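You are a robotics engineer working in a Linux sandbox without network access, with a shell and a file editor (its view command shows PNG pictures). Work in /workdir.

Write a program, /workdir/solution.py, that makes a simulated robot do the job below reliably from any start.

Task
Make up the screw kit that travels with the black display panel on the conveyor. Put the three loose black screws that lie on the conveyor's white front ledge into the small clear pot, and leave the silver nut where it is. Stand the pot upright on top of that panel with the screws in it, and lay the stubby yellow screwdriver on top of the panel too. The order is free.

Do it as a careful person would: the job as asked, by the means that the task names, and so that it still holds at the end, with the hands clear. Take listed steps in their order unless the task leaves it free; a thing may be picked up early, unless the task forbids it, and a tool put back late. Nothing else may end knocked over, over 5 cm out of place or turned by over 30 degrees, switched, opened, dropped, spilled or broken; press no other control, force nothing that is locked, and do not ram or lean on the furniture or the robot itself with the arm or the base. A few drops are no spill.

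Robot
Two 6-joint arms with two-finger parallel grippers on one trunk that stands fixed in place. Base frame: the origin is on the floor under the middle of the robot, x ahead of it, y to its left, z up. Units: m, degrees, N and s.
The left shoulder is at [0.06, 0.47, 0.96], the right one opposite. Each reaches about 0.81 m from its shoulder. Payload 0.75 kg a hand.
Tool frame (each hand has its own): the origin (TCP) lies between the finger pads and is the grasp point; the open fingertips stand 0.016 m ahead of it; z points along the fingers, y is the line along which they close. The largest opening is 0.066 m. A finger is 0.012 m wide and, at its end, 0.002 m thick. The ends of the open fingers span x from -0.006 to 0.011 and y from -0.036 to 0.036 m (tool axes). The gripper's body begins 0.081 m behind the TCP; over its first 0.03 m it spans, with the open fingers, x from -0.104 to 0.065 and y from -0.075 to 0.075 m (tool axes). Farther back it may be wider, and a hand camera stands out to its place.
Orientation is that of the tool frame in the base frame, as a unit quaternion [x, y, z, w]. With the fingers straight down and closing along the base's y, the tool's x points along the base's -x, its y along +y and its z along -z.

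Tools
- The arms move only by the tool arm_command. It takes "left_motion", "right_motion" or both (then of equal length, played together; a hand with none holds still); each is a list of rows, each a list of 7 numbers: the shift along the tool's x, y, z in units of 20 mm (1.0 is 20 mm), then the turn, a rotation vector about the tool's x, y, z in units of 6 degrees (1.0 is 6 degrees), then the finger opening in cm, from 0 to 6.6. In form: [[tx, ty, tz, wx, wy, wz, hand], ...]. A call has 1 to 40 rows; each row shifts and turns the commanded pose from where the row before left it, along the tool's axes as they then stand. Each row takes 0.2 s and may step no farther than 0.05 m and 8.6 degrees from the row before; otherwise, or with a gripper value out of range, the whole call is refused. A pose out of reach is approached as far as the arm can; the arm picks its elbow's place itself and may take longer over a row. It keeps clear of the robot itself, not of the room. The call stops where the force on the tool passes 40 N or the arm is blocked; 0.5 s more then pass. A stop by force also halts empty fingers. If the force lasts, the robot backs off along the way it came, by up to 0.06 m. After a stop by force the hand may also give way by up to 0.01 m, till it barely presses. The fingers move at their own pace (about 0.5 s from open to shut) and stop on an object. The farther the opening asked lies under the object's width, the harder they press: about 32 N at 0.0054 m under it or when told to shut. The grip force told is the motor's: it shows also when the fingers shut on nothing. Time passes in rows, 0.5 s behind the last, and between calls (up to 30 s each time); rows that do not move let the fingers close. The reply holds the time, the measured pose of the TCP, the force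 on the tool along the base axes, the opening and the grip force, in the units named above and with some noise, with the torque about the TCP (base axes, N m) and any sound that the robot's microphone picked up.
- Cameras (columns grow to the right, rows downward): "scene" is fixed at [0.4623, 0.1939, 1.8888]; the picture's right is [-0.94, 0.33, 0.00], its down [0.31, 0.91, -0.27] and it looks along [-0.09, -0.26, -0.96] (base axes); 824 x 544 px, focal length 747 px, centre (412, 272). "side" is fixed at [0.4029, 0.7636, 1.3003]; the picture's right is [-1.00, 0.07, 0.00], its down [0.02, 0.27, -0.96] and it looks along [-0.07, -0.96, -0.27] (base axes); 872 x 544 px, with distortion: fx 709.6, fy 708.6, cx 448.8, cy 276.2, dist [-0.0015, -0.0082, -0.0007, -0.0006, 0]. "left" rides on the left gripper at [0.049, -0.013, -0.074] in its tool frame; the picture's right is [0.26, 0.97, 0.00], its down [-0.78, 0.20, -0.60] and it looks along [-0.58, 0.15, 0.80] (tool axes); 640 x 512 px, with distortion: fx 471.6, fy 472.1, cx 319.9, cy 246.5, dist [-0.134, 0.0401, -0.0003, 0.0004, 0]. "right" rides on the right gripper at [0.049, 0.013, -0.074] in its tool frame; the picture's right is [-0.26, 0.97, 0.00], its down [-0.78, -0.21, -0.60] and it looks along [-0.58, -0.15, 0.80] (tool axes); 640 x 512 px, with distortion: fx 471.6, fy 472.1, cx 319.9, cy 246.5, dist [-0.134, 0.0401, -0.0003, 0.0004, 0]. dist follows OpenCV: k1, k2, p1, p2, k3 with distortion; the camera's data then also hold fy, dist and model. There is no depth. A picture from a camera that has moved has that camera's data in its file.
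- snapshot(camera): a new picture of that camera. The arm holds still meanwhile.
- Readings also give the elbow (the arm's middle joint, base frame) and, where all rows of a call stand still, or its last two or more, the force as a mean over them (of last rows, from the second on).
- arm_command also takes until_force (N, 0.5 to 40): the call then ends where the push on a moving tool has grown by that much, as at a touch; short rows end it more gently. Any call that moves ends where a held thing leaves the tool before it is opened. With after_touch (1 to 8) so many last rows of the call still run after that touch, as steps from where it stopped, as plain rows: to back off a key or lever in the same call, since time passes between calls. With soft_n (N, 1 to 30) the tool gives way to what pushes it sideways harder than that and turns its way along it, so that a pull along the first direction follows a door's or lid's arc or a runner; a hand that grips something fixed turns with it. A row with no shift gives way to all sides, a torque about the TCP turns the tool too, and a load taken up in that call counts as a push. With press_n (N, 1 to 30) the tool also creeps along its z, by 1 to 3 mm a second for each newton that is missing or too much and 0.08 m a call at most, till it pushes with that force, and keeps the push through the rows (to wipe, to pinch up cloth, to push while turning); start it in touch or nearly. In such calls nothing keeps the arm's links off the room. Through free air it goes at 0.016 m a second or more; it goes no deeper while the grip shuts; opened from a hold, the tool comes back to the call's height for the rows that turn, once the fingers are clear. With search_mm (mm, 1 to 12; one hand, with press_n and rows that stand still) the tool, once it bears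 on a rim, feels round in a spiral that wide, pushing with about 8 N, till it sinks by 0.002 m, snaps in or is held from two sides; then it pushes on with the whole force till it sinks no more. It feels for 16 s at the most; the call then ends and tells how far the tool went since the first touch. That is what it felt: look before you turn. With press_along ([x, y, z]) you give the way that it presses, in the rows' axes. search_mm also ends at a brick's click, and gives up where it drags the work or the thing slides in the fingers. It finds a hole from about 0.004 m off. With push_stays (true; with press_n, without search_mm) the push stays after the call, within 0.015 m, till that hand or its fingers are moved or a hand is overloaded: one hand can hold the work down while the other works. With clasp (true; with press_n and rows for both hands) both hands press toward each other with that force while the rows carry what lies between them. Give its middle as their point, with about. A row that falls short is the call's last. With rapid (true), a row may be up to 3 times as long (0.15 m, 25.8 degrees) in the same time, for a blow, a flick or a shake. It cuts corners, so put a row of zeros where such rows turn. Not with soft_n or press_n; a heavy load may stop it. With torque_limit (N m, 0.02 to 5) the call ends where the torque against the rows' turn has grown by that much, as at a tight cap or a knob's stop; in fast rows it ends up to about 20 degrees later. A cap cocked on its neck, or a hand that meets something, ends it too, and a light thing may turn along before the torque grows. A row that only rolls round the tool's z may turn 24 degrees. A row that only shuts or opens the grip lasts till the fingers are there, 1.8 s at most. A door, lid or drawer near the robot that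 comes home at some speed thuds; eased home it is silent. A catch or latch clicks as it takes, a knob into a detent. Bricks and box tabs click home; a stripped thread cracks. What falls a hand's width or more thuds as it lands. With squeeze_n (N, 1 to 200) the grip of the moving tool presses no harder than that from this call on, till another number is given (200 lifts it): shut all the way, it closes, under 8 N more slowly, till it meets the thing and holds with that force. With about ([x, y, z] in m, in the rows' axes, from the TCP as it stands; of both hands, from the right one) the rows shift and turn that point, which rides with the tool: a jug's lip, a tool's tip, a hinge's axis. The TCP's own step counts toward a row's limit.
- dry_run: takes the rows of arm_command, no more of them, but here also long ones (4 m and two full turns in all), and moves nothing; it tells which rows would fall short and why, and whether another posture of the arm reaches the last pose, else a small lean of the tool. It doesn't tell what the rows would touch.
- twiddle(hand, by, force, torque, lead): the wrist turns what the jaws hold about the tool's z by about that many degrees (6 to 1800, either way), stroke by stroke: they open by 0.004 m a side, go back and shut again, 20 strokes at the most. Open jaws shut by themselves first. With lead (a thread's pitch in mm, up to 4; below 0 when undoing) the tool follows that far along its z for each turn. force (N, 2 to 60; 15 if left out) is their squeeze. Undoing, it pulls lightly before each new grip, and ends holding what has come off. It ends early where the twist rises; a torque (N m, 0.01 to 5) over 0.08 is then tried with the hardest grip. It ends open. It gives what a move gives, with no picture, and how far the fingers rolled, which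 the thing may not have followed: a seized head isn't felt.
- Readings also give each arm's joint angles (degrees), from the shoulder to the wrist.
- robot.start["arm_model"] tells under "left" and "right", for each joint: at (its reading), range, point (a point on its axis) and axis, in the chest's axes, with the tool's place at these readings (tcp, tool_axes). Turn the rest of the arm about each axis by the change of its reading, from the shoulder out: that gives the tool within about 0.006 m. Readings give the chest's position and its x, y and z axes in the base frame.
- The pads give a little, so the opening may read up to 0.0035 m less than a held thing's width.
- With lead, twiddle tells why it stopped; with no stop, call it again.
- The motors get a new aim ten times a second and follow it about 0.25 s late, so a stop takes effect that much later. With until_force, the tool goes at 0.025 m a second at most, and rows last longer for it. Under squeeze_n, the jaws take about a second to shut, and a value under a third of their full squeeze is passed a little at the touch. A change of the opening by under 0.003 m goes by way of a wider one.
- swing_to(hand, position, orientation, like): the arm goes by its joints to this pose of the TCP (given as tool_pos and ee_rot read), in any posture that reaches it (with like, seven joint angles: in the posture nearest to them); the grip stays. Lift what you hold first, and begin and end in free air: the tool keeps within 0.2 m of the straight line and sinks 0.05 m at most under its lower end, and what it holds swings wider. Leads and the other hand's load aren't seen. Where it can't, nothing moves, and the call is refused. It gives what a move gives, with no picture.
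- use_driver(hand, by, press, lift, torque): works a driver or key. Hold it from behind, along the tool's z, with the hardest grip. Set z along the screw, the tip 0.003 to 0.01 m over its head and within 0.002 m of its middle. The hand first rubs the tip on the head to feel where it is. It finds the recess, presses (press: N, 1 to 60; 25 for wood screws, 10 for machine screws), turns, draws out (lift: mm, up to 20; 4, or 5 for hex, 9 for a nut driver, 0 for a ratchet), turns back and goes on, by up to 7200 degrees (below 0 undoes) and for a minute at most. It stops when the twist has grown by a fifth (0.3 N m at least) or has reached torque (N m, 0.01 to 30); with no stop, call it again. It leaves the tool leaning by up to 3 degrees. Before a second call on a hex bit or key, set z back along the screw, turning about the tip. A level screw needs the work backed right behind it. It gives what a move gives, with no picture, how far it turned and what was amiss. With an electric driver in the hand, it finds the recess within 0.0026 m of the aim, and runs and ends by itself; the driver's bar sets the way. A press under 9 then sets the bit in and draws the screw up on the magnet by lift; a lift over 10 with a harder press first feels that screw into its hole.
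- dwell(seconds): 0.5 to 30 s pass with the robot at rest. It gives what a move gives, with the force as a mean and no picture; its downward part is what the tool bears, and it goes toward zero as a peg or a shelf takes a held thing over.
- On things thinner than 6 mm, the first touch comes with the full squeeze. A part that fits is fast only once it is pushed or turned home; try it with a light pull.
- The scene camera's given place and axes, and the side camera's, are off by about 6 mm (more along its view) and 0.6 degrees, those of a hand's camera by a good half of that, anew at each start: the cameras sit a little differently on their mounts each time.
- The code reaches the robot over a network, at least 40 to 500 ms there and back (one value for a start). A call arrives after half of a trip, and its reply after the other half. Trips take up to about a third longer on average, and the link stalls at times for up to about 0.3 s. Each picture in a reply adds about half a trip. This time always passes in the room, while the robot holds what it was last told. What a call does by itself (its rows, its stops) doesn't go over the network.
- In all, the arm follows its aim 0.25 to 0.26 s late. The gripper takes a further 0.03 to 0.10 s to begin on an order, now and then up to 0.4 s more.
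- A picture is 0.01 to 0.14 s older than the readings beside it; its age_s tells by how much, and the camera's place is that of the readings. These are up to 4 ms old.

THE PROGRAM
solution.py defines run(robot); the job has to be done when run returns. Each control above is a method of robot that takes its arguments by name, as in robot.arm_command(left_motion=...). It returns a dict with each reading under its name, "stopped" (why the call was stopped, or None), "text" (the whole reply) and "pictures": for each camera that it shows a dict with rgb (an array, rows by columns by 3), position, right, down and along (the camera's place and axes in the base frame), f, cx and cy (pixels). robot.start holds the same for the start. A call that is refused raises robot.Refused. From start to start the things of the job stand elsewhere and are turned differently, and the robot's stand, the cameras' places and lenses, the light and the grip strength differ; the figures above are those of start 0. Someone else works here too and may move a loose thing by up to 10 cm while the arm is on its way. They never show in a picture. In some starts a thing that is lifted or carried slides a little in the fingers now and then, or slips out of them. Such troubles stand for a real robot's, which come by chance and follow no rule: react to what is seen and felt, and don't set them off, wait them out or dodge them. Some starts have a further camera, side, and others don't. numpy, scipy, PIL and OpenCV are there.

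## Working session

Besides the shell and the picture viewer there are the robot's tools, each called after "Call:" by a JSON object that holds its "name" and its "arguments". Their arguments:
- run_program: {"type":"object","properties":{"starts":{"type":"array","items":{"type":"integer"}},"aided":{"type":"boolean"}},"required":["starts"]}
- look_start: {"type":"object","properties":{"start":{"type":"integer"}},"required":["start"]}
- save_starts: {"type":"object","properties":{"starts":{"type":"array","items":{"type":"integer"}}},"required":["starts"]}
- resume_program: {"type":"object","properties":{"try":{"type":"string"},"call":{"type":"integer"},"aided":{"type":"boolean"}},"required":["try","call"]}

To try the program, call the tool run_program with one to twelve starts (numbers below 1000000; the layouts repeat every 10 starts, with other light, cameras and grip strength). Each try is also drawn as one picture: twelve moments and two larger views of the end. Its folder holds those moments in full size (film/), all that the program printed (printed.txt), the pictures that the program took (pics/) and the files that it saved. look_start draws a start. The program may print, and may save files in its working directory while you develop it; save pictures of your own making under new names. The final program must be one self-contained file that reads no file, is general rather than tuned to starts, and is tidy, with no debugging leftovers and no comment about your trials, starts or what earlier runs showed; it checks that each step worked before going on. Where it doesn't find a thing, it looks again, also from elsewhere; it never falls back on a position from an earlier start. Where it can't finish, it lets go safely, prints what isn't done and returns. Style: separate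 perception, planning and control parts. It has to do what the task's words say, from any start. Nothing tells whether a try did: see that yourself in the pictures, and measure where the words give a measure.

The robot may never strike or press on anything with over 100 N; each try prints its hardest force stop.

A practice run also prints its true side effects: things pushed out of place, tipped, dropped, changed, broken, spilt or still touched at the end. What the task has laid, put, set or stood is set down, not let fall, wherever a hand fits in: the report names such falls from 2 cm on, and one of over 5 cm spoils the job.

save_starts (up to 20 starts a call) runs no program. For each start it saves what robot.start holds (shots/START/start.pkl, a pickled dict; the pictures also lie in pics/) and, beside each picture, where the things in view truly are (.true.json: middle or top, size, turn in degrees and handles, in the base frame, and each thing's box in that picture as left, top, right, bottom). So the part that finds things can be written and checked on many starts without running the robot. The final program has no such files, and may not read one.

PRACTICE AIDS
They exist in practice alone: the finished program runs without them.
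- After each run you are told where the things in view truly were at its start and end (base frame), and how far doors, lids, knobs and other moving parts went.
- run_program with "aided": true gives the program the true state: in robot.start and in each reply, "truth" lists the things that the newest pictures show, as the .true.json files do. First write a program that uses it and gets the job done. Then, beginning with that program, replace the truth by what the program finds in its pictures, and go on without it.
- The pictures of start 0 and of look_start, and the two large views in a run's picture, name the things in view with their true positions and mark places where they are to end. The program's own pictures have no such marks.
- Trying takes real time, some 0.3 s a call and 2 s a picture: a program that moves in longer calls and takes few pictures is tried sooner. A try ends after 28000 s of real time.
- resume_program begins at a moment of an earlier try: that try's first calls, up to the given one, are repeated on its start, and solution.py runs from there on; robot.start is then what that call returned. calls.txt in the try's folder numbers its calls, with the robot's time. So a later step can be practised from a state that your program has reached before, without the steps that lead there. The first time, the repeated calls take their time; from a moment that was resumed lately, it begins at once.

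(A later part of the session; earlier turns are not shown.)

View /workdir/pics/grid0.png

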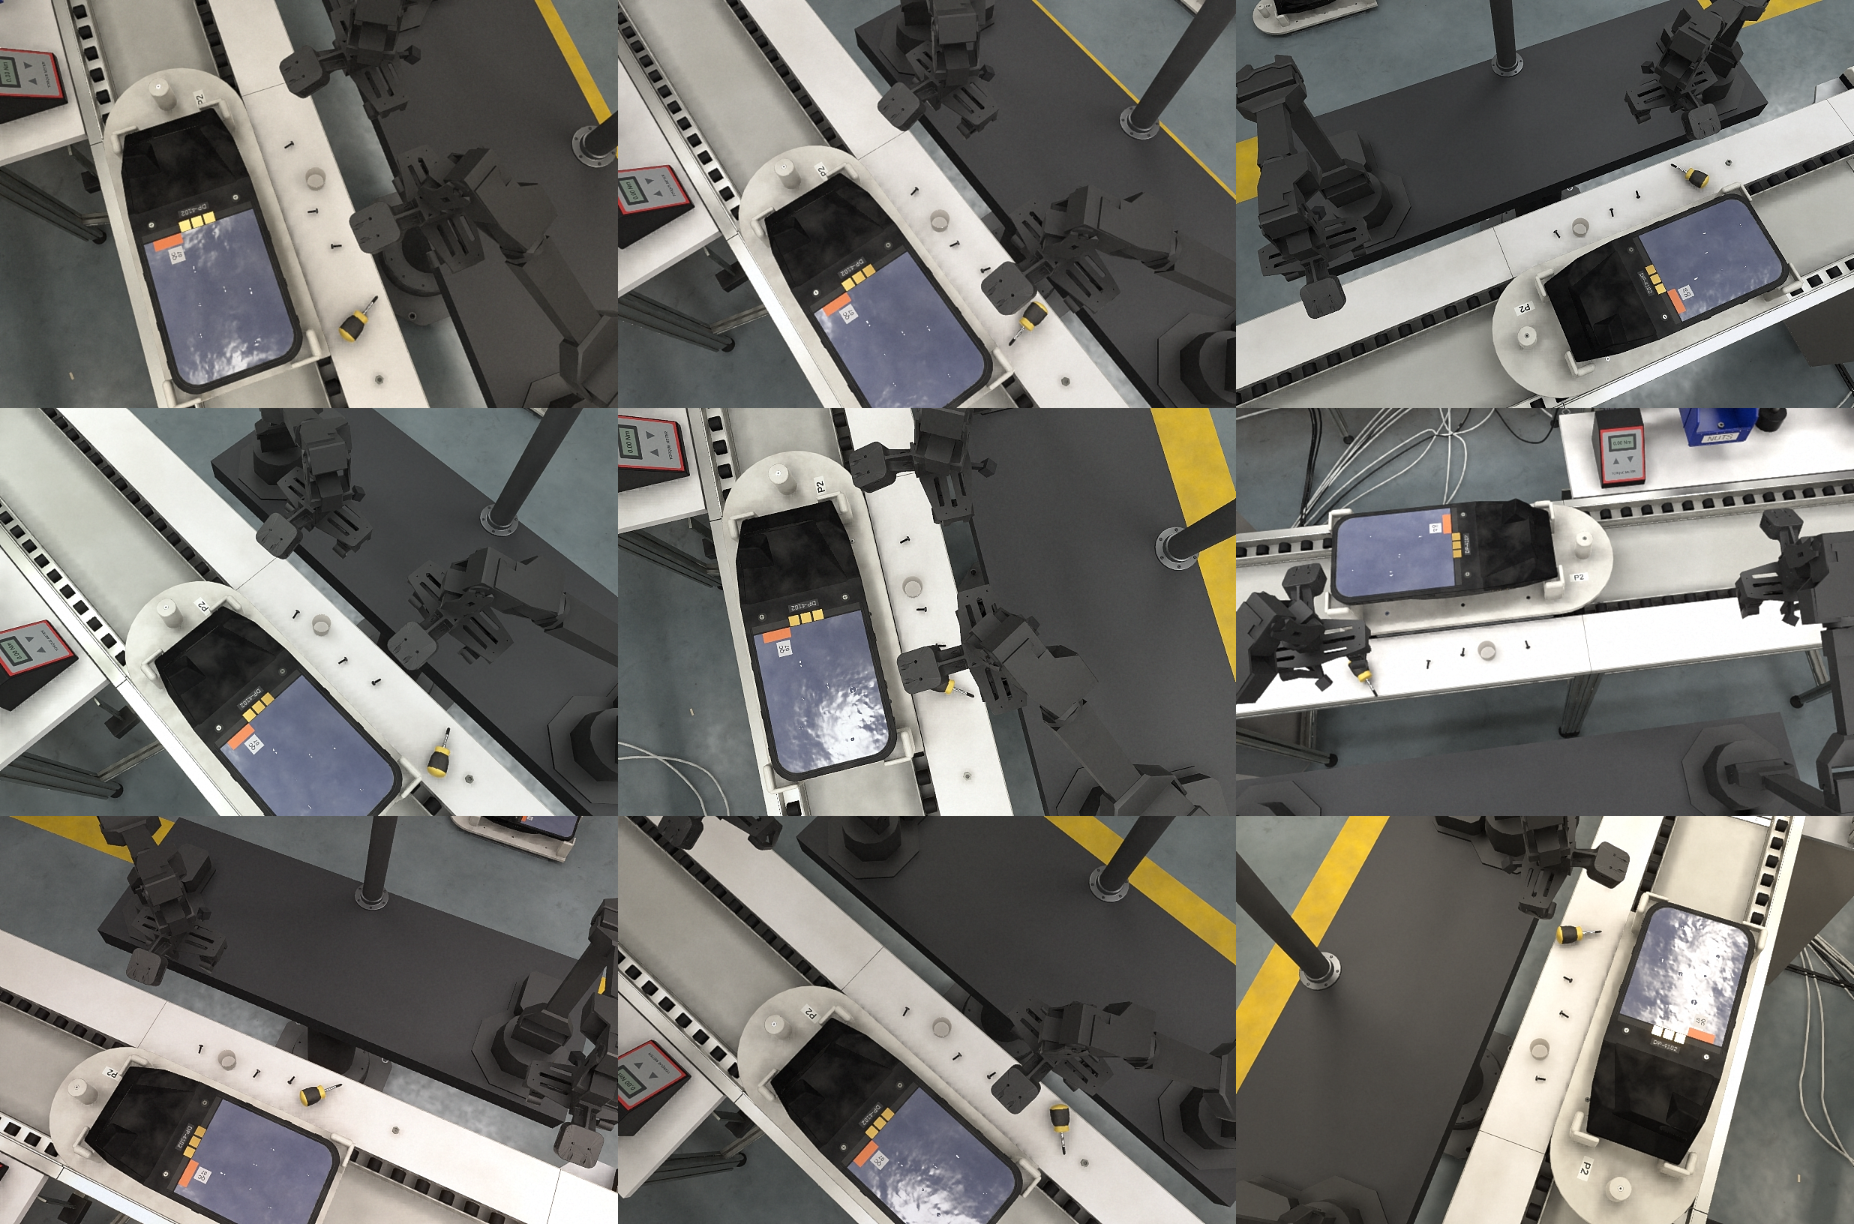

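View /workdir/pics/grid1.png

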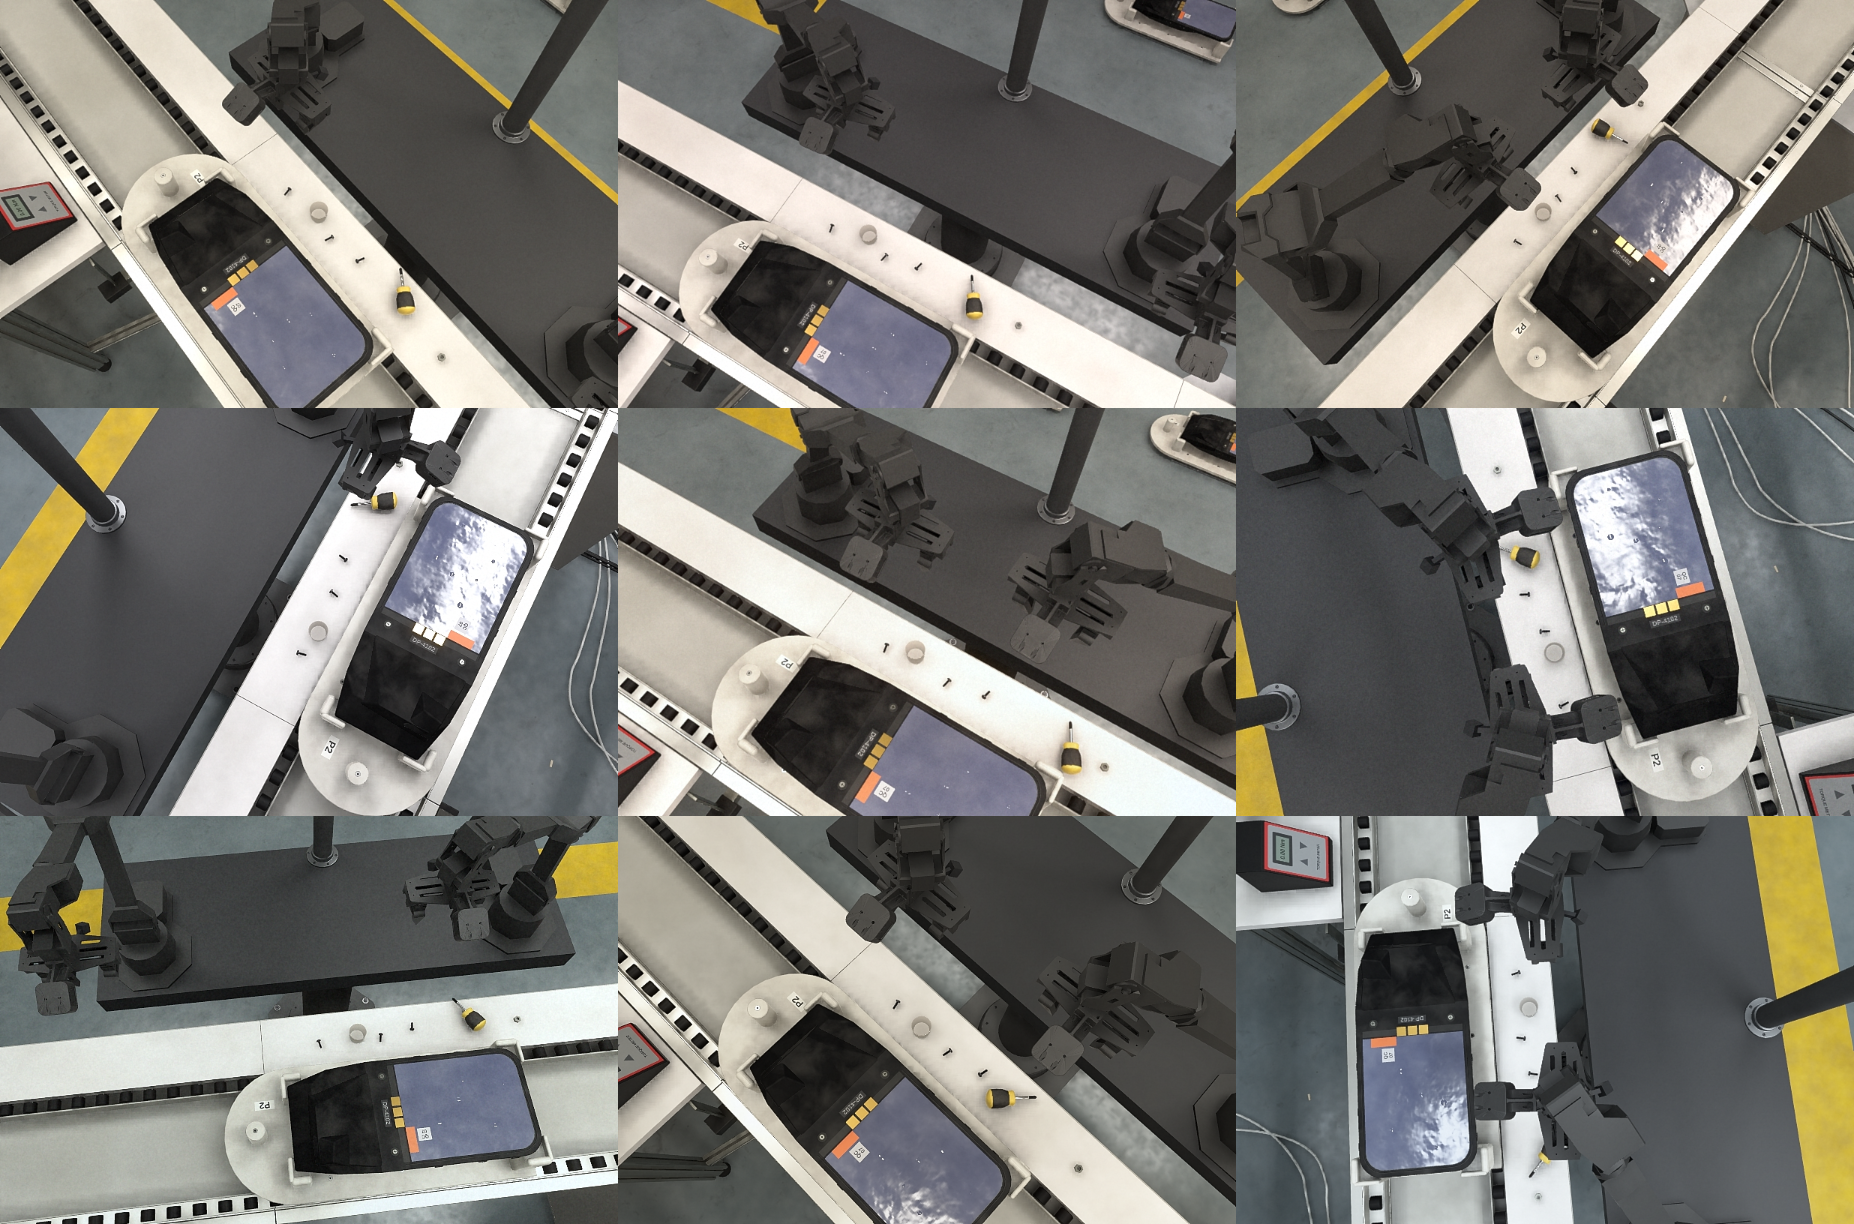

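```bash
cd /workdir; python3 -c "
import pickle,json,numpy as np,cv2
for s in range(20):
    T={}
    for c in ['scene','left','right','side']:
        for t in json.load(open(f'shots/{s}/pics/000_{c}.true.json'))['things']:
            if 'roller' in t['name']: continue
            T[(t['name'],tuple(t['centre']))]=t
    print('--',s)
    for k in sorted(T):
        t=T[k]
        if s<11 or 'panel' in k[0] or 'pot' in k[0]: print('  ',t['name'],t['centre'],t.get('size'),t.get('yaw'),t.get('tilt'),t.get('foot_top_z'),t.get('handles',''))
"
```

```text
-- 0
   black screw [0.353, 0.032, 0.903] [0.01, 0.009, 0.02] -90.0 97 [0.896, 0.911] 
   black screw [0.373, -0.178, 0.903] [0.01, 0.009, 0.02] -90.0 97 [0.896, 0.911] 
   black screw [0.373, -0.042, 0.903] [0.01, 0.009, 0.02] -90.0 97 [0.896, 0.911] 
   display panel [0.562, -0.031, 1.011] [0.452, 0.206, 0.078] -90.0 0 [0.972, 1.05] 
   front panel screw [0.492, -0.076, 1.022] None None None None 
   small pot [0.349, -0.094, 0.915] [0.038, 0.037, 0.03] -158.0 0 [0.9, 0.93] 
   steel nut [0.363, 0.27, 0.903] [0.015, 0.013, 0.006] -90.0 0 [0.9, 0.906] 
   stubby screwdriver [0.357, 0.163, 0.916] [0.095, 0.036, 0.033] -149.0 0 [0.9, 0.933] [[0.379, 0.177, 0.916]]
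-- 1
   black screw [0.303, 0.082, 0.903] [0.01, 0.009, 0.02] -90.0 97 [0.896, 0.911] 
   black screw [0.323, -0.128, 0.903] [0.01, 0.009, 0.02] -90.0 97 [0.896, 0.911] 
   black screw [0.323, 0.008, 0.903] [0.01, 0.009, 0.02] -90.0 97 [0.896, 0.911] 
   display panel [0.512, 0.019, 1.011] [0.452, 0.206, 0.078] -90.0 0 [0.972, 1.05] 
   front panel screw [0.442, -0.026, 1.022] None None None None 
   small pot [0.321, -0.043, 0.915] [0.038, 0.037, 0.03] -31.0 0 [0.9, 0.93] 
   steel nut [0.313, 0.32, 0.903] [0.015, 0.013, 0.006] -90.0 0 [0.9, 0.906] 
   stubby screwdriver [0.31, 0.206, 0.916] [0.095, 0.036, 0.033] 14.0 0 [0.9, 0.933] [[0.285, 0.2, 0.916]]
-- 2
   black screw [0.303, 0.132, 0.903] [0.01, 0.009, 0.02] -90.0 97 [0.896, 0.911] 
   black screw [0.323, -0.078, 0.903] [0.01, 0.009, 0.02] -90.0 97 [0.896, 0.911] 
   black screw [0.323, 0.058, 0.903] [0.01, 0.009, 0.02] -90.0 97 [0.896, 0.911] 
   display panel [0.512, 0.069, 1.011] [0.452, 0.206, 0.078] -90.0 0 [0.972, 1.05] 
   front panel screw [0.442, 0.024, 1.022] None None None None 
   small pot [0.332, -0.027, 0.915] [0.038, 0.037, 0.03] -175.0 0 [0.9, 0.93] 
   stubby screwdriver [0.306, 0.263, 0.916] [0.095, 0.036, 0.033] -148.0 0 [0.9, 0.933] [[0.328, 0.277, 0.916]]
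-- 3
   black screw [0.303, 0.082, 0.903] [0.01, 0.009, 0.02] -90.0 97 [0.896, 0.911] 
   black screw [0.323, -0.128, 0.903] [0.01, 0.009, 0.02] -90.0 97 [0.896, 0.911] 
   black screw [0.323, 0.008, 0.903] [0.01, 0.009, 0.02] -90.0 97 [0.896, 0.911] 
   display panel [0.512, 0.019, 1.011] [0.452, 0.206, 0.078] -90.0 0 [0.972, 1.05] 
   front panel screw [0.442, -0.026, 1.022] None None None None 
   small pot [0.305, -0.071, 0.915] [0.038, 0.037, 0.03] -46.0 0 [0.9, 0.93] 
   stubby screwdriver [0.314, 0.254, 0.916] [0.095, 0.036, 0.033] -155.0 0 [0.9, 0.933] [[0.338, 0.265, 0.916]]
-- 4
   black screw [0.303, 0.082, 0.903] [0.01, 0.009, 0.02] -90.0 97 [0.896, 0.911] 
   black screw [0.323, -0.128, 0.903] [0.01, 0.009, 0.02] -90.0 97 [0.896, 0.911] 
   black screw [0.323, 0.008, 0.903] [0.01, 0.009, 0.02] -90.0 97 [0.896, 0.911] 
   display panel [0.512, 0.019, 1.011] [0.452, 0.206, 0.078] -90.0 0 [0.972, 1.05] 
   front panel screw [0.442, -0.026, 1.022] None None None None 
   small pot [0.329, -0.034, 0.915] [0.038, 0.037, 0.03] -95.0 0 [0.9, 0.93] 
   steel nut [0.313, 0.32, 0.903] [0.015, 0.013, 0.006] -90.0 0 [0.9, 0.906] 
   stubby screwdriver [0.305, 0.159, 0.916] [0.095, 0.036, 0.033] 145.0 0 [0.9, 0.933] [[0.326, 0.144, 0.916]]
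-- 5
   black screw [0.353, 0.132, 0.903] [0.01, 0.009, 0.02] -90.0 97 [0.896, 0.911] 
   black screw [0.373, -0.078, 0.903] [0.01, 0.009, 0.02] -90.0 97 [0.896, 0.911] 
   black screw [0.373, 0.058, 0.903] [0.01, 0.009, 0.02] -90.0 97 [0.896, 0.911] 
   display panel [0.562, 0.069, 1.011] [0.452, 0.206, 0.078] -90.0 0 [0.972, 1.05] 
   small pot [0.363, 0.006, 0.915] [0.038, 0.037, 0.03] 40.0 0 [0.9, 0.93] 
   steel nut [0.363, 0.37, 0.903] [0.015, 0.013, 0.006] -90.0 0 [0.9, 0.906] 
   stubby screwdriver [0.339, 0.258, 0.916] [0.095, 0.036, 0.033] -151.0 0 [0.9, 0.933] [[0.362, 0.271, 0.916]]
-- 6
   black screw [0.353, 0.032, 0.903] [0.01, 0.009, 0.02] -90.0 97 [0.896, 0.911] 
   black screw [0.373, -0.178, 0.903] [0.01, 0.009, 0.02] -90.0 97 [0.896, 0.911] 
   black screw [0.373, -0.042, 0.903] [0.01, 0.009, 0.02] -90.0 97 [0.896, 0.911] 
   display panel [0.562, -0.031, 1.011] [0.452, 0.206, 0.078] -90.0 0 [0.972, 1.05] 
   front panel screw [0.492, -0.076, 1.022] None None None None 
   small pot [0.374, -0.108, 0.915] [0.038, 0.037, 0.03] -23.0 0 [0.9, 0.93] 
   steel nut [0.363, 0.27, 0.903] [0.015, 0.013, 0.006] -90.0 0 [0.9, 0.906] 
   stubby screwdriver [0.354, 0.101, 0.916] [0.095, 0.036, 0.033] 138.0 0 [0.9, 0.933] [[0.373, 0.084, 0.916]]
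-- 7
   black screw [0.303, 0.082, 0.903] [0.01, 0.009, 0.02] -90.0 97 [0.896, 0.911] 
   black screw [0.323, -0.128, 0.903] [0.01, 0.009, 0.02] -90.0 97 [0.896, 0.911] 
   black screw [0.323, 0.008, 0.903] [0.01, 0.009, 0.02] -90.0 97 [0.896, 0.911] 
   display panel [0.512, 0.019, 1.011] [0.452, 0.206, 0.078] -90.0 0 [0.972, 1.05] 
   front panel screw [0.442, -0.026, 1.022] None None None None 
   small pot [0.301, -0.051, 0.915] [0.038, 0.037, 0.03] 133.0 0 [0.9, 0.93] 
   stubby screwdriver [0.295, 0.247, 0.916] [0.095, 0.036, 0.033] 48.0 0 [0.9, 0.933] [[0.278, 0.228, 0.916]]
-- 8
   black screw [0.303, 0.132, 0.903] [0.01, 0.009, 0.02] -90.0 97 [0.896, 0.911] 
   black screw [0.323, -0.078, 0.903] [0.01, 0.009, 0.02] -90.0 97 [0.896, 0.911] 
   black screw [0.323, 0.058, 0.903] [0.01, 0.009, 0.02] -90.0 97 [0.896, 0.911] 
   display panel [0.512, 0.069, 1.011] [0.452, 0.206, 0.078] -90.0 0 [0.972, 1.05] 
   front panel screw [0.442, 0.024, 1.022] None None None None 
   small pot [0.303, -0.029, 0.915] [0.038, 0.037, 0.03] 135.0 0 [0.9, 0.93] 
   stubby screwdriver [0.294, 0.232, 0.916] [0.095, 0.036, 0.033] 30.0 0 [0.9, 0.933] [[0.272, 0.219, 0.916]]
-- 9
   black screw [0.303, 0.032, 0.903] [0.01, 0.009, 0.02] -90.0 97 [0.896, 0.911] 
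   black screw [0.323, -0.178, 0.903] [0.01, 0.009, 0.02] -90.0 97 [0.896, 0.911] 
   black screw [0.323, -0.042, 0.903] [0.01, 0.009, 0.02] -90.0 97 [0.896, 0.911] 
   display panel [0.512, -0.031, 1.011] [0.452, 0.206, 0.078] -90.0 0 [0.972, 1.05] 
   front panel screw [0.442, -0.076, 1.022] None None None None 
   small pot [0.306, -0.095, 0.915] [0.038, 0.037, 0.03] 26.0 0 [0.9, 0.93] 
   stubby screwdriver [0.283, 0.133, 0.916] [0.095, 0.036, 0.033] -126.0 0 [0.9, 0.933] [[0.298, 0.154, 0.916]]
-- 10
   black screw [0.353, 0.032, 0.903] [0.01, 0.009, 0.02] -90.0 97 [0.896, 0.911] 
   black screw [0.373, -0.178, 0.903] [0.01, 0.009, 0.02] -90.0 97 [0.896, 0.911] 
   black screw [0.373, -0.042, 0.903] [0.01, 0.009, 0.02] -90.0 97 [0.896, 0.911] 
   display panel [0.562, -0.031, 1.011] [0.452, 0.206, 0.078] -90.0 0 [0.972, 1.05] 
   front panel screw [0.492, -0.076, 1.022] None None None None 
   small pot [0.349, -0.094, 0.915] [0.038, 0.037, 0.03] -158.0 0 [0.9, 0.93] 
   steel nut [0.363, 0.27, 0.903] [0.015, 0.013, 0.006] -90.0 0 [0.9, 0.906] 
   stubby screwdriver [0.357, 0.163, 0.916] [0.095, 0.036, 0.033] -148.0 0 [0.9, 0.933] [[0.379, 0.177, 0.916]]
-- 11
   display panel [0.512, 0.019, 1.011] [0.452, 0.206, 0.078] -90.0 0 [0.972, 1.05] 
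   front panel screw [0.442, -0.026, 1.022] None None None None 
   small pot [0.321, -0.043, 0.915] [0.038, 0.037, 0.03] -31.0 0 [0.9, 0.93] 
-- 12
   display panel [0.512, 0.069, 1.011] [0.452, 0.206, 0.078] -90.0 0 [0.972, 1.05] 
   front panel screw [0.442, 0.024, 1.022] None None None None 
   small pot [0.332, -0.027, 0.915] [0.038, 0.037, 0.03] -175.0 0 [0.9, 0.93] 
-- 13
   display panel [0.512, 0.019, 1.011] [0.452, 0.206, 0.078] -90.0 0 [0.972, 1.05] 
   front panel screw [0.442, -0.026, 1.022] None None None None 
   small pot [0.305, -0.071, 0.915] [0.038, 0.037, 0.03] -46.0 0 [0.9, 0.93] 
-- 14
   display panel [0.512, 0.019, 1.011] [0.452, 0.206, 0.078] -90.0 0 [0.972, 1.05] 
   front panel screw [0.442, -0.026, 1.022] None None None None 
   small pot [0.329, -0.034, 0.915] [0.038, 0.037, 0.03] -95.0 0 [0.9, 0.93] 
-- 15
   display panel [0.562, 0.069, 1.011] [0.452, 0.206, 0.078] -90.0 0 [0.972, 1.05] 
   front panel screw [0.492, 0.024, 1.022] None None None None 
   small pot [0.363, 0.006, 0.915] [0.038, 0.037, 0.03] 40.0 0 [0.9, 0.93] 
-- 16
   display panel [0.562, -0.031, 1.011] [0.452, 0.206, 0.078] -90.0 0 [0.972, 1.05] 
   front panel screw [0.492, -0.076, 1.022] None None None None 
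   small pot [0.374, -0.108, 0.915] [0.038, 0.037, 0.03] -23.0 0 [0.9, 0.93] 
-- 17
   display panel [0.512, 0.019, 1.011] [0.452, 0.206, 0.078] -90.0 0 [0.972, 1.05] 
   front panel screw [0.442, -0.026, 1.022] None None None None 
   small pot [0.301, -0.051, 0.915] [0.038, 0.037, 0.03] 133.0 0 [0.9, 0.93] 
-- 18
   display panel [0.512, 0.069, 1.011] [0.452, 0.206, 0.078] -90.0 0 [0.972, 1.05] 
   front panel screw [0.442, 0.024, 1.022] None None None None 
   small pot [0.303, -0.029, 0.915] [0.038, 0.037, 0.03] 135.0 0 [0.9, 0.93] 
-- 19
   display panel [0.512, -0.031, 1.011] [0.452, 0.206, 0.078] -90.0 0 [0.972, 1.05] 
   front panel screw [0.442, -0.076, 1.022] None None None None 
   small pot [0.306, -0.095, 0.915] [0.038, 0.037, 0.03] 26.0 0 [0.9, 0.93] 
```

```bash
cd /workdir; mkdir -p dev; cat > dev/common.py <<'E'
import pickle,json,numpy as np,cv2
from scipy.spatial.transform import Rotation as Rot
from scipy.optimize import least_squares
np.set_printoptions(precision=4,suppress=True,linewidth=160)
def K(p): return np.array([[p['f'],0,p['cx']],[0,p.get('fy',p['f']),p['cy']],[0,0,1.]])
def D(p): return np.array(p.get('dist',np.zeros(5)),float)
def Rc(p):
    R=np.array([p['right'],p['down'],p['along']],float).T
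    u,_,v=np.linalg.svd(R); return u@v
def proj(p,X,R=None,t=None):
    R=Rc(p) if R is None else R; t=np.array(p['position']) if t is None else t
    Xc=(np.atleast_2d(X)-t)@R
    return cv2.projectPoints(Xc,np.zeros(3),np.zeros(3),K(p),D(p))[0][:,0]
def start(s): return pickle.load(open(f'/workdir/shots/{s}/start.pkl','rb'))
def truth(s,c): return json.load(open(f'/workdir/shots/{s}/pics/000_{c}.true.json'))['things']
E
cat > dev/a1.py <<'E'
from common import *
for s in range(20):
    d=start(s)
    for c in ['left','right']:
        p=d['pictures'][c]
        T=[t for t in truth(s,c) if 'box' in t and t['name'] in('black screw','steel nut','front panel screw','conveyor roller','small pot') and t['box'][0]>0 and t['box'][1]>0 and t['box'][2]<639 and t['box'][3]<511]
        if len(T)<4: continue
        X=np.array([t['centre'] for t in T]); u=np.array([[(t['box'][0]+t['box'][2])/2,(t['box'][1]+t['box'][3])/2] for t in T])
        f=lambda x:np.r_[(proj(p,X,Rot.from_rotvec(x[:3]).as_matrix()@Rc(p),p['position']+x[3:])-u).ravel(),x[3:]/0.01]
        r=least_squares(f,np.zeros(6))
        Rt=Rot.from_quat(d[c+'_ee_rot']).as_matrix()
        print(s,c,len(T),np.degrees(r.x[:3]).round(1),(r.x[3:]*1000).round(1),np.abs(r.fun).max().round(1),p['f'],p['cx'],p['cy'],p['dist'][:2],Rt.T@(p['position']-d[c+'_tool_pos']),Rt.T@p['along'])
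ims=[np.hstack([start(s)['pictures'][c]['rgb'] for s in (1,3,16)]) for c in ('left','right')]
cv2.imwrite('../pics/hands.png',np.vstack(ims)[:,:,::-1])
E
cd dev; python3 a1.py
```

```text
0 left 7 [-0.6 -5.8  3.6] [ -8.6 -13.2  -8.5] 4.0 471.6 319.9 246.5 [-0.134   0.0401] [ 0.0496 -0.0131 -0.0736] [-0.5769  0.1543  0.8021]
0 right 10 [ 1.8 -1.8  3.4] [-10.6 -12.2 -11.3] 2.4 471.6 319.9 246.5 [-0.134   0.0401] [ 0.0473  0.0125 -0.0744] [-0.577  -0.1519  0.8024]
1 left 6 [0.9 0.9 2.2] [26.1  7.1 -1. ] 3.2 471.6 319.9 246.5 [-0.134   0.0401] [ 0.0492 -0.0129 -0.0738] [-0.5757  0.151   0.8036]
1 right 9 [ 1.6 -4.8  5.1] [-34.6  -3.5  -7.9] 3.5 471.6 319.9 246.5 [-0.134   0.0401] [ 0.0476  0.0124 -0.0743] [-0.5772 -0.1537  0.802 ]
2 left 6 [-0.  -3.1  0.5] [-18.9   3.7 -17.6] 2.4 471.6 319.9 246.5 [-0.134   0.0401] [ 0.0494 -0.0125 -0.0737] [-0.5781  0.1555  0.801 ]
2 right 6 [-4.4  1.7  0.3] [ 1.9  2.8 -4.7] 0.5 471.6 319.9 246.5 [-0.134   0.0401] [ 0.0479  0.0119 -0.0741] [-0.5781 -0.1509  0.8019]
3 left 6 [-2.9 -1.9 -3. ] [-26.5  16.8  -4.1] 2.7 471.6 319.9 246.5 [-0.134   0.0401] [ 0.0479 -0.0126 -0.0741] [-0.5769  0.1541  0.8021]
3 right 11 [ 0.6 -4.   2. ] [-27.2  -7.5 -18.6] 2.7 471.6 319.9 246.5 [-0.134   0.0401] [ 0.0494  0.013  -0.0746] [-0.577  -0.1537  0.8022]
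4 left 8 [-1.  -5.3  3.1] [-23.8  -6.1  -7.4] 2.7 471.6 319.9 246.5 [-0.134   0.0401] [ 0.0481 -0.0126 -0.0738] [-0.5772  0.1547  0.8019]
4 right 10 [ 3.8 -3.9 -2.5] [-27.4   7.5 -12.7] 6.4 471.6 319.9 246.5 [-0.134   0.0401] [ 0.0492  0.0125 -0.0743] [-0.5761 -0.1511  0.8032]
5 left 6 [-3.9 -0.1  1.8] [-16.7  11.4   2.3] 3.0 471.6 319.9 246.5 [-0.134   0.0401] [ 0.0478 -0.0126 -0.074 ] [-0.5764  0.1518  0.803 ]
5 right 6 [6.  0.7 2.5] [ -3.4 -32.5   6.4] 4.4 471.6 319.9 246.5 [-0.134   0.0401] [ 0.0495  0.0128 -0.0744] [-0.5762 -0.1546  0.8027]
6 left 4 [ 2.5 -1.2  0.8] [-5.4  5.3 10.3] 1.8 471.6 319.9 246.5 [-0.134   0.0401] [ 0.0488 -0.0126 -0.074 ] [-0.5751  0.1518  0.804 ]
6 right 8 [ 2.2 -5.7  0.9] [-25.2  -4.4 -13.7] 3.0 471.6 319.9 246.5 [-0.134   0.0401] [ 0.0487  0.0121 -0.0744] [-0.576  -0.1542  0.8027]
7 left 5 [ 0.5 -3.2 -3.8] [-23.6   5.9  -3.1] 2.4 471.6 319.9 246.5 [-0.134   0.0401] [ 0.0492 -0.013  -0.074 ] [-0.5783  0.1543  0.8011]
7 right 6 [ 1.6  1.4 -2. ] [-0.6 -2.3  1.6] 0.3 471.6 319.9 246.5 [-0.134   0.0401] [ 0.0475  0.013  -0.0743] [-0.5773 -0.153   0.8021]
8 left 5 [ 0.1 -5.8  2.7] [-22.5   7.   -1.7] 2.2 471.6 319.9 246.5 [-0.134   0.0401] [ 0.0484 -0.0127 -0.0737] [-0.5779  0.1539  0.8014]
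8 right 6 [ 1.  -0.2  0.6] [ 2.5  0.  -6.3] 0.9 471.6 319.9 246.5 [-0.134   0.0401] [ 0.0492  0.0123 -0.0738] [-0.5786 -0.1512  0.8015]
9 left 5 [3.2 1.1 1.3] [ 2.3 -2.2 -6. ] 0.6 471.6 319.9 246.5 [-0.134   0.0401] [ 0.0482 -0.0133 -0.0741] [-0.5774  0.1507  0.8025]
9 right 5 [ 2.7 -5.7  1.6] [-29.5  -5.1  -6.8] 2.9 471.6 319.9 246.5 [-0.134   0.0401] [ 0.0488  0.0137 -0.0745] [-0.577  -0.1554  0.8019]
10 left 5 [ 4.6 -2.6  2.8] [ 2.1 -5.9 -4. ] 0.9 471.6 319.9 246.5 [-0.134   0.0401] [ 0.0488 -0.0134 -0.0739] [-0.5768  0.1529  0.8025]
10 right 8 [ 1.8 -2.2  3.1] [-11.8 -11.8 -10.6] 2.7 471.6 319.9 246.5 [-0.134   0.0401] [ 0.0483  0.0138 -0.074 ] [-0.5761 -0.1523  0.803 ]
11 left 8 [ 2.1 -6.2  1.7] [-27.9  -3.6 -17.8] 2.8 471.6 319.9 246.5 [-0.134   0.0401] [ 0.0484 -0.0137 -0.0741] [-0.5774  0.1538  0.8018]
11 right 9 [ 2.8 -4.2  5.3] [-26.2 -14.5  -8.8] 2.6 471.6 319.9 246.5 [-0.134   0.0401] [ 0.0483  0.0138 -0.0741] [-0.5785 -0.152   0.8014]
12 left 4 [-0.3  1.3  1.3] [-1.5  1.4  4.1] 1.8 471.6 319.9 246.5 [-0.134   0.0401] [ 0.0478 -0.0128 -0.074 ] [-0.5766  0.1538  0.8024]
12 right 5 [-3.6  0.6  0.4] [ 2.6  1.6 -6.5] 1.0 471.6 319.9 246.5 [-0.134   0.0401] [ 0.0494  0.0129 -0.074 ] [-0.5777 -0.1522  0.8019]
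13 left 8 [ 0.4 -2.  -2. ] [-23.  -13.7 -11.1] 3.5 471.6 319.9 246.5 [-0.134   0.0401] [ 0.0486 -0.0133 -0.0739] [-0.5768  0.1538  0.8023]
13 right 10 [ 0.7 -4.1  1.8] [-24.9  -9.1 -17.2] 2.7 471.6 319.9 246.5 [-0.134   0.0401] [ 0.0486  0.0137 -0.0741] [-0.5768 -0.1531  0.8023]
14 left 10 [-1.5 -6.7  3.4] [-35.   -8.7 -18.4] 3.5 471.6 319.9 246.5 [-0.134   0.0401] [ 0.0487 -0.0134 -0.0738] [-0.5788  0.1543  0.8007]
14 right 11 [ 4.8 -4.2 -2.2] [-32.8  -0.5 -12.7] 7.8 471.6 319.9 246.5 [-0.134   0.0401] [ 0.0477  0.0134 -0.0745] [-0.5777 -0.1517  0.802 ]
15 left 6 [-0.3  1.2  5.5] [  5.9 -18.6  -3.4] 13.8 471.6 319.9 246.5 [-0.134   0.0401] [ 0.048  -0.0127 -0.074 ] [-0.5768  0.1543  0.8022]
15 right 6 [ 1.8  1.4 -0.4] [-3.8  2.1  7.1] 0.9 471.6 319.9 246.5 [-0.134   0.0401] [ 0.0493  0.0125 -0.0739] [-0.5768 -0.1528  0.8024]
16 left 6 [-2.3 -4.1  1.4] [-7.9  4.5 -7.8] 3.5 471.6 319.9 246.5 [-0.134   0.0401] [ 0.0484 -0.0123 -0.0741] [-0.5785  0.1533  0.8012]
16 right 9 [ 2.  -6.1  0.5] [-25.2  -0.9 -23. ] 3.1 471.6 319.9 246.5 [-0.134   0.0401] [ 0.049   0.0124 -0.0742] [-0.577  -0.1531  0.8023]
17 left 7 [-0.4 -1.6 -3.9] [-19.7  16.1  -3.1] 3.0 471.6 319.9 246.5 [-0.134   0.0401] [ 0.0492 -0.0136 -0.0739] [-0.578   0.1544  0.8014]
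17 right 9 [ 0.8 -4.2 -1.9] [-24.5  -4.8 -14.5] 2.9 471.6 319.9 246.5 [-0.134   0.0401] [ 0.0478  0.0135 -0.0744] [-0.5757 -0.153   0.8032]
18 left 8 [ 1.6 -7.2  3.3] [-23.4  -8.7 -20. ] 2.8 471.6 319.9 246.5 [-0.134   0.0401] [ 0.049  -0.0126 -0.074 ] [-0.5772  0.1541  0.8018]
18 right 10 [ 2.  -4.2  0.5] [-29.4  -5.4 -18.7] 6.8 471.6 319.9 246.5 [-0.134   0.0401] [ 0.0484  0.0122 -0.0741] [-0.5776 -0.152   0.802 ]
19 left 6 [ 2.1 -2.3  3. ] [10.1 -5.6 -4.8] 1.9 471.6 319.9 246.5 [-0.134   0.0401] [ 0.0491 -0.0137 -0.0738] [-0.577   0.1527  0.8023]
19 right 9 [ 2.2 -5.4  2.1] [-27.4   0.  -13. ] 3.2 471.6 319.9 246.5 [-0.134   0.0401] [ 0.0475  0.0137 -0.0742] [-0.5762 -0.1534  0.8028]
```

View /workdir/pics/hands.png

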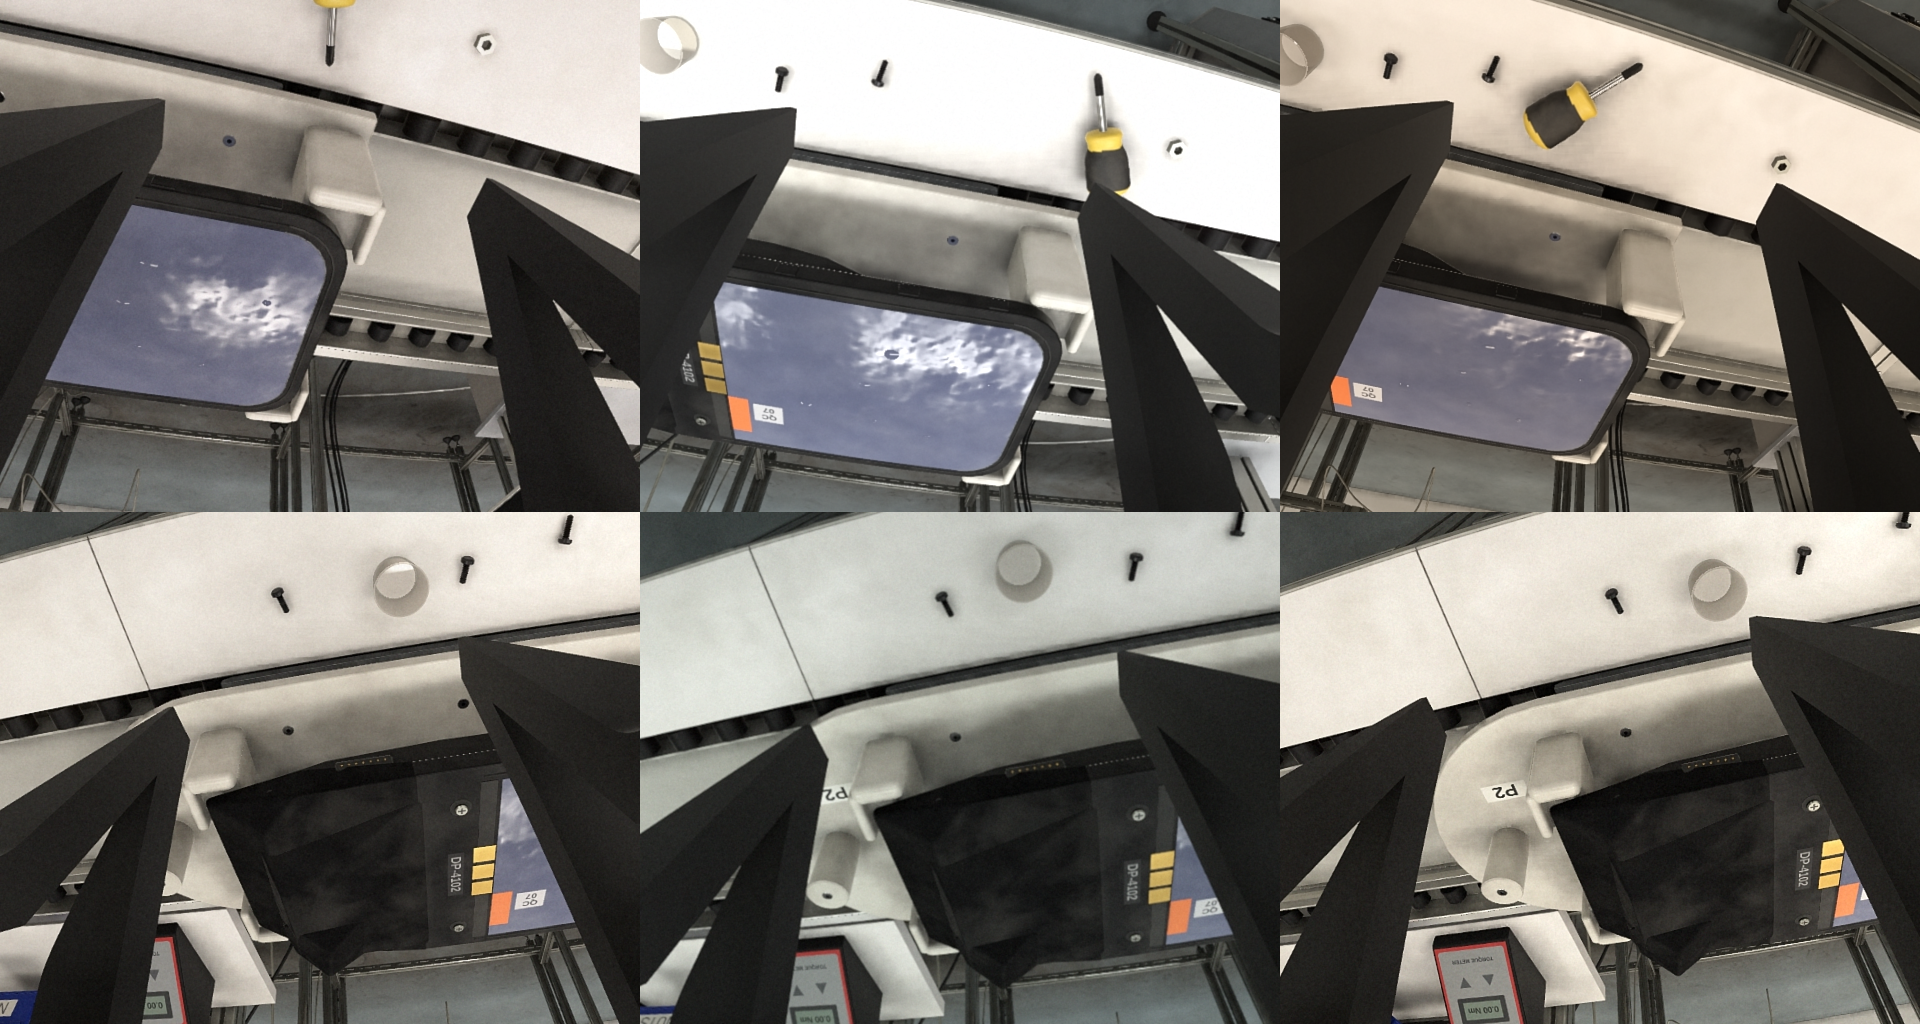

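```bash
cd /workdir; cat > dev/explib.py <<'E'
import numpy as np, pickle, time
from scipy.spatial.transform import Rotation as Rot, Slerp
np.set_printoptions(precision=4,suppress=True,linewidth=200)
DOWN=Rot.from_quat([0,1,0,0])
LOG=[]
def orient(yaw=0,lean=0): return Rot.from_euler('z',yaw,degrees=True)*Rot.from_euler('y',-lean,degrees=True)*DOWN
class Arm:
    def __init__(s,robot,side):
        s.robot=robot; s.side=side; s.r=robot.start
        s.cp=s.pos(); s.cr=s.rot(); s.gap=6.6
    def pos(s): return np.array(s.r[s.side+'_tool_pos'])
    def rot(s): return Rot.from_quat(s.r[s.side+'_ee_rot'])
    def show(s,tag):
        r=s.r; h=s.side
        print(f"{tag:14s} t={r['time_s']:.1f} pos={s.pos()} err={(s.pos()-s.cp)*1000} rerr={np.degrees((s.rot()*s.cr.inv()).as_rotvec()).round(1)} F={r[h+'_wrist_force']} M={r[h+'_moment']} gap={r[h+'_finger_gap']} gf={r[h+'_gripper_force']} q={r[h+'_joint angles']} stop={r['stopped']} pics={list(r.get('pictures',{}))}")
        LOG.append((tag,h,s.cp.copy(),s.cr.as_quat(),r))
    def go(s,p=None,R=None,gap=None,step=0.03,tag='go',hold=0,**kw):
        p=s.cp if p is None else np.array(p,float); R=s.cr if R is None else R; gap=s.gap if gap is None else gap
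        dr=(s.cr.inv()*R).as_rotvec()
        n=int(max(1,np.ceil(np.linalg.norm(p-s.cp)/step),np.ceil(np.degrees(np.linalg.norm(dr))/7)))
        rows=[];cr=s.cr
        for i in range(n):
            rows.append([*map(float,cr.inv().apply((p-s.cp)/n)/0.02),*map(float,np.degrees(dr)/n/6),gap]); cr=cr*Rot.from_rotvec(dr/n)
        rows+=[[0,0,0,0,0,0,gap]]*hold
        s.r=s.robot.arm_command(**{s.side+'_motion':rows},**kw); s.cp=p; s.cr=R; s.gap=gap
        s.show(tag); return s.r
    def snap(s,cam=None,tag='snap'):
        r=s.robot.snapshot(camera=cam or s.side); LOG.append((tag,s.side,s.cp.copy(),s.cr.as_quat(),r)); return r
def dump(): pickle.dump(LOG,open('log.pkl','wb'))
E
cat dev/explib.py > solution.py; cat >> solution.py <<'E'
def run(robot):
    L=Arm(robot,'left'); R=Arm(robot,'right')
    try:
        R.go([0.25,-0.35,1.17],tag='R away')
        print(R.r['text']); print([k for k in R.r])
        L.go(tag='zero',hold=1); L.go(tag='zero',hold=1)
        L.go([0.34,0.40,1.05],orient(),tag='over ledge')
        L.go(tag='zero',hold=1)
        r=L.snap(); print(r['text'],list(r))
        L.go([0.34,0.40,0.97],orient(),tag='lower'); L.snap()
        for g in (4.5,2.5,1.0,0): L.go(gap=g,tag=f'gap{g}'); L.snap()
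        L.go(gap=2.0)
        for z in (0.95,0.94,0.935,0.93,0.927,0.924,0.921,0.918,0.915,0.912,0.909,0.906):
            L.go([0.34,0.40,z],tag=f'z{z}')
        L.snap()
        L.go([0.34,0.40,0.96],tag='up')
        L.go([0.34,0.40,0.89],tag='touch',step=0.004,until_force=6); print(L.r['text'])
        L.cp=L.pos();L.go(tag='zero',hold=2)
        L.go(L.cp+[0,0,0.05],tag='up')
        L.go([0.34,0.40,1.08],tag='up')
        L.go([0.34,0.45,1.12],tag='side'); L.snap('side')
        L.go(R=orient(90),tag='side90'); L.snap('side')
        L.go(gap=0); L.snap('side')
        L.go(gap=6.6); L.snap('side')
    finally: dump()
E
```

```text
(no output)
```

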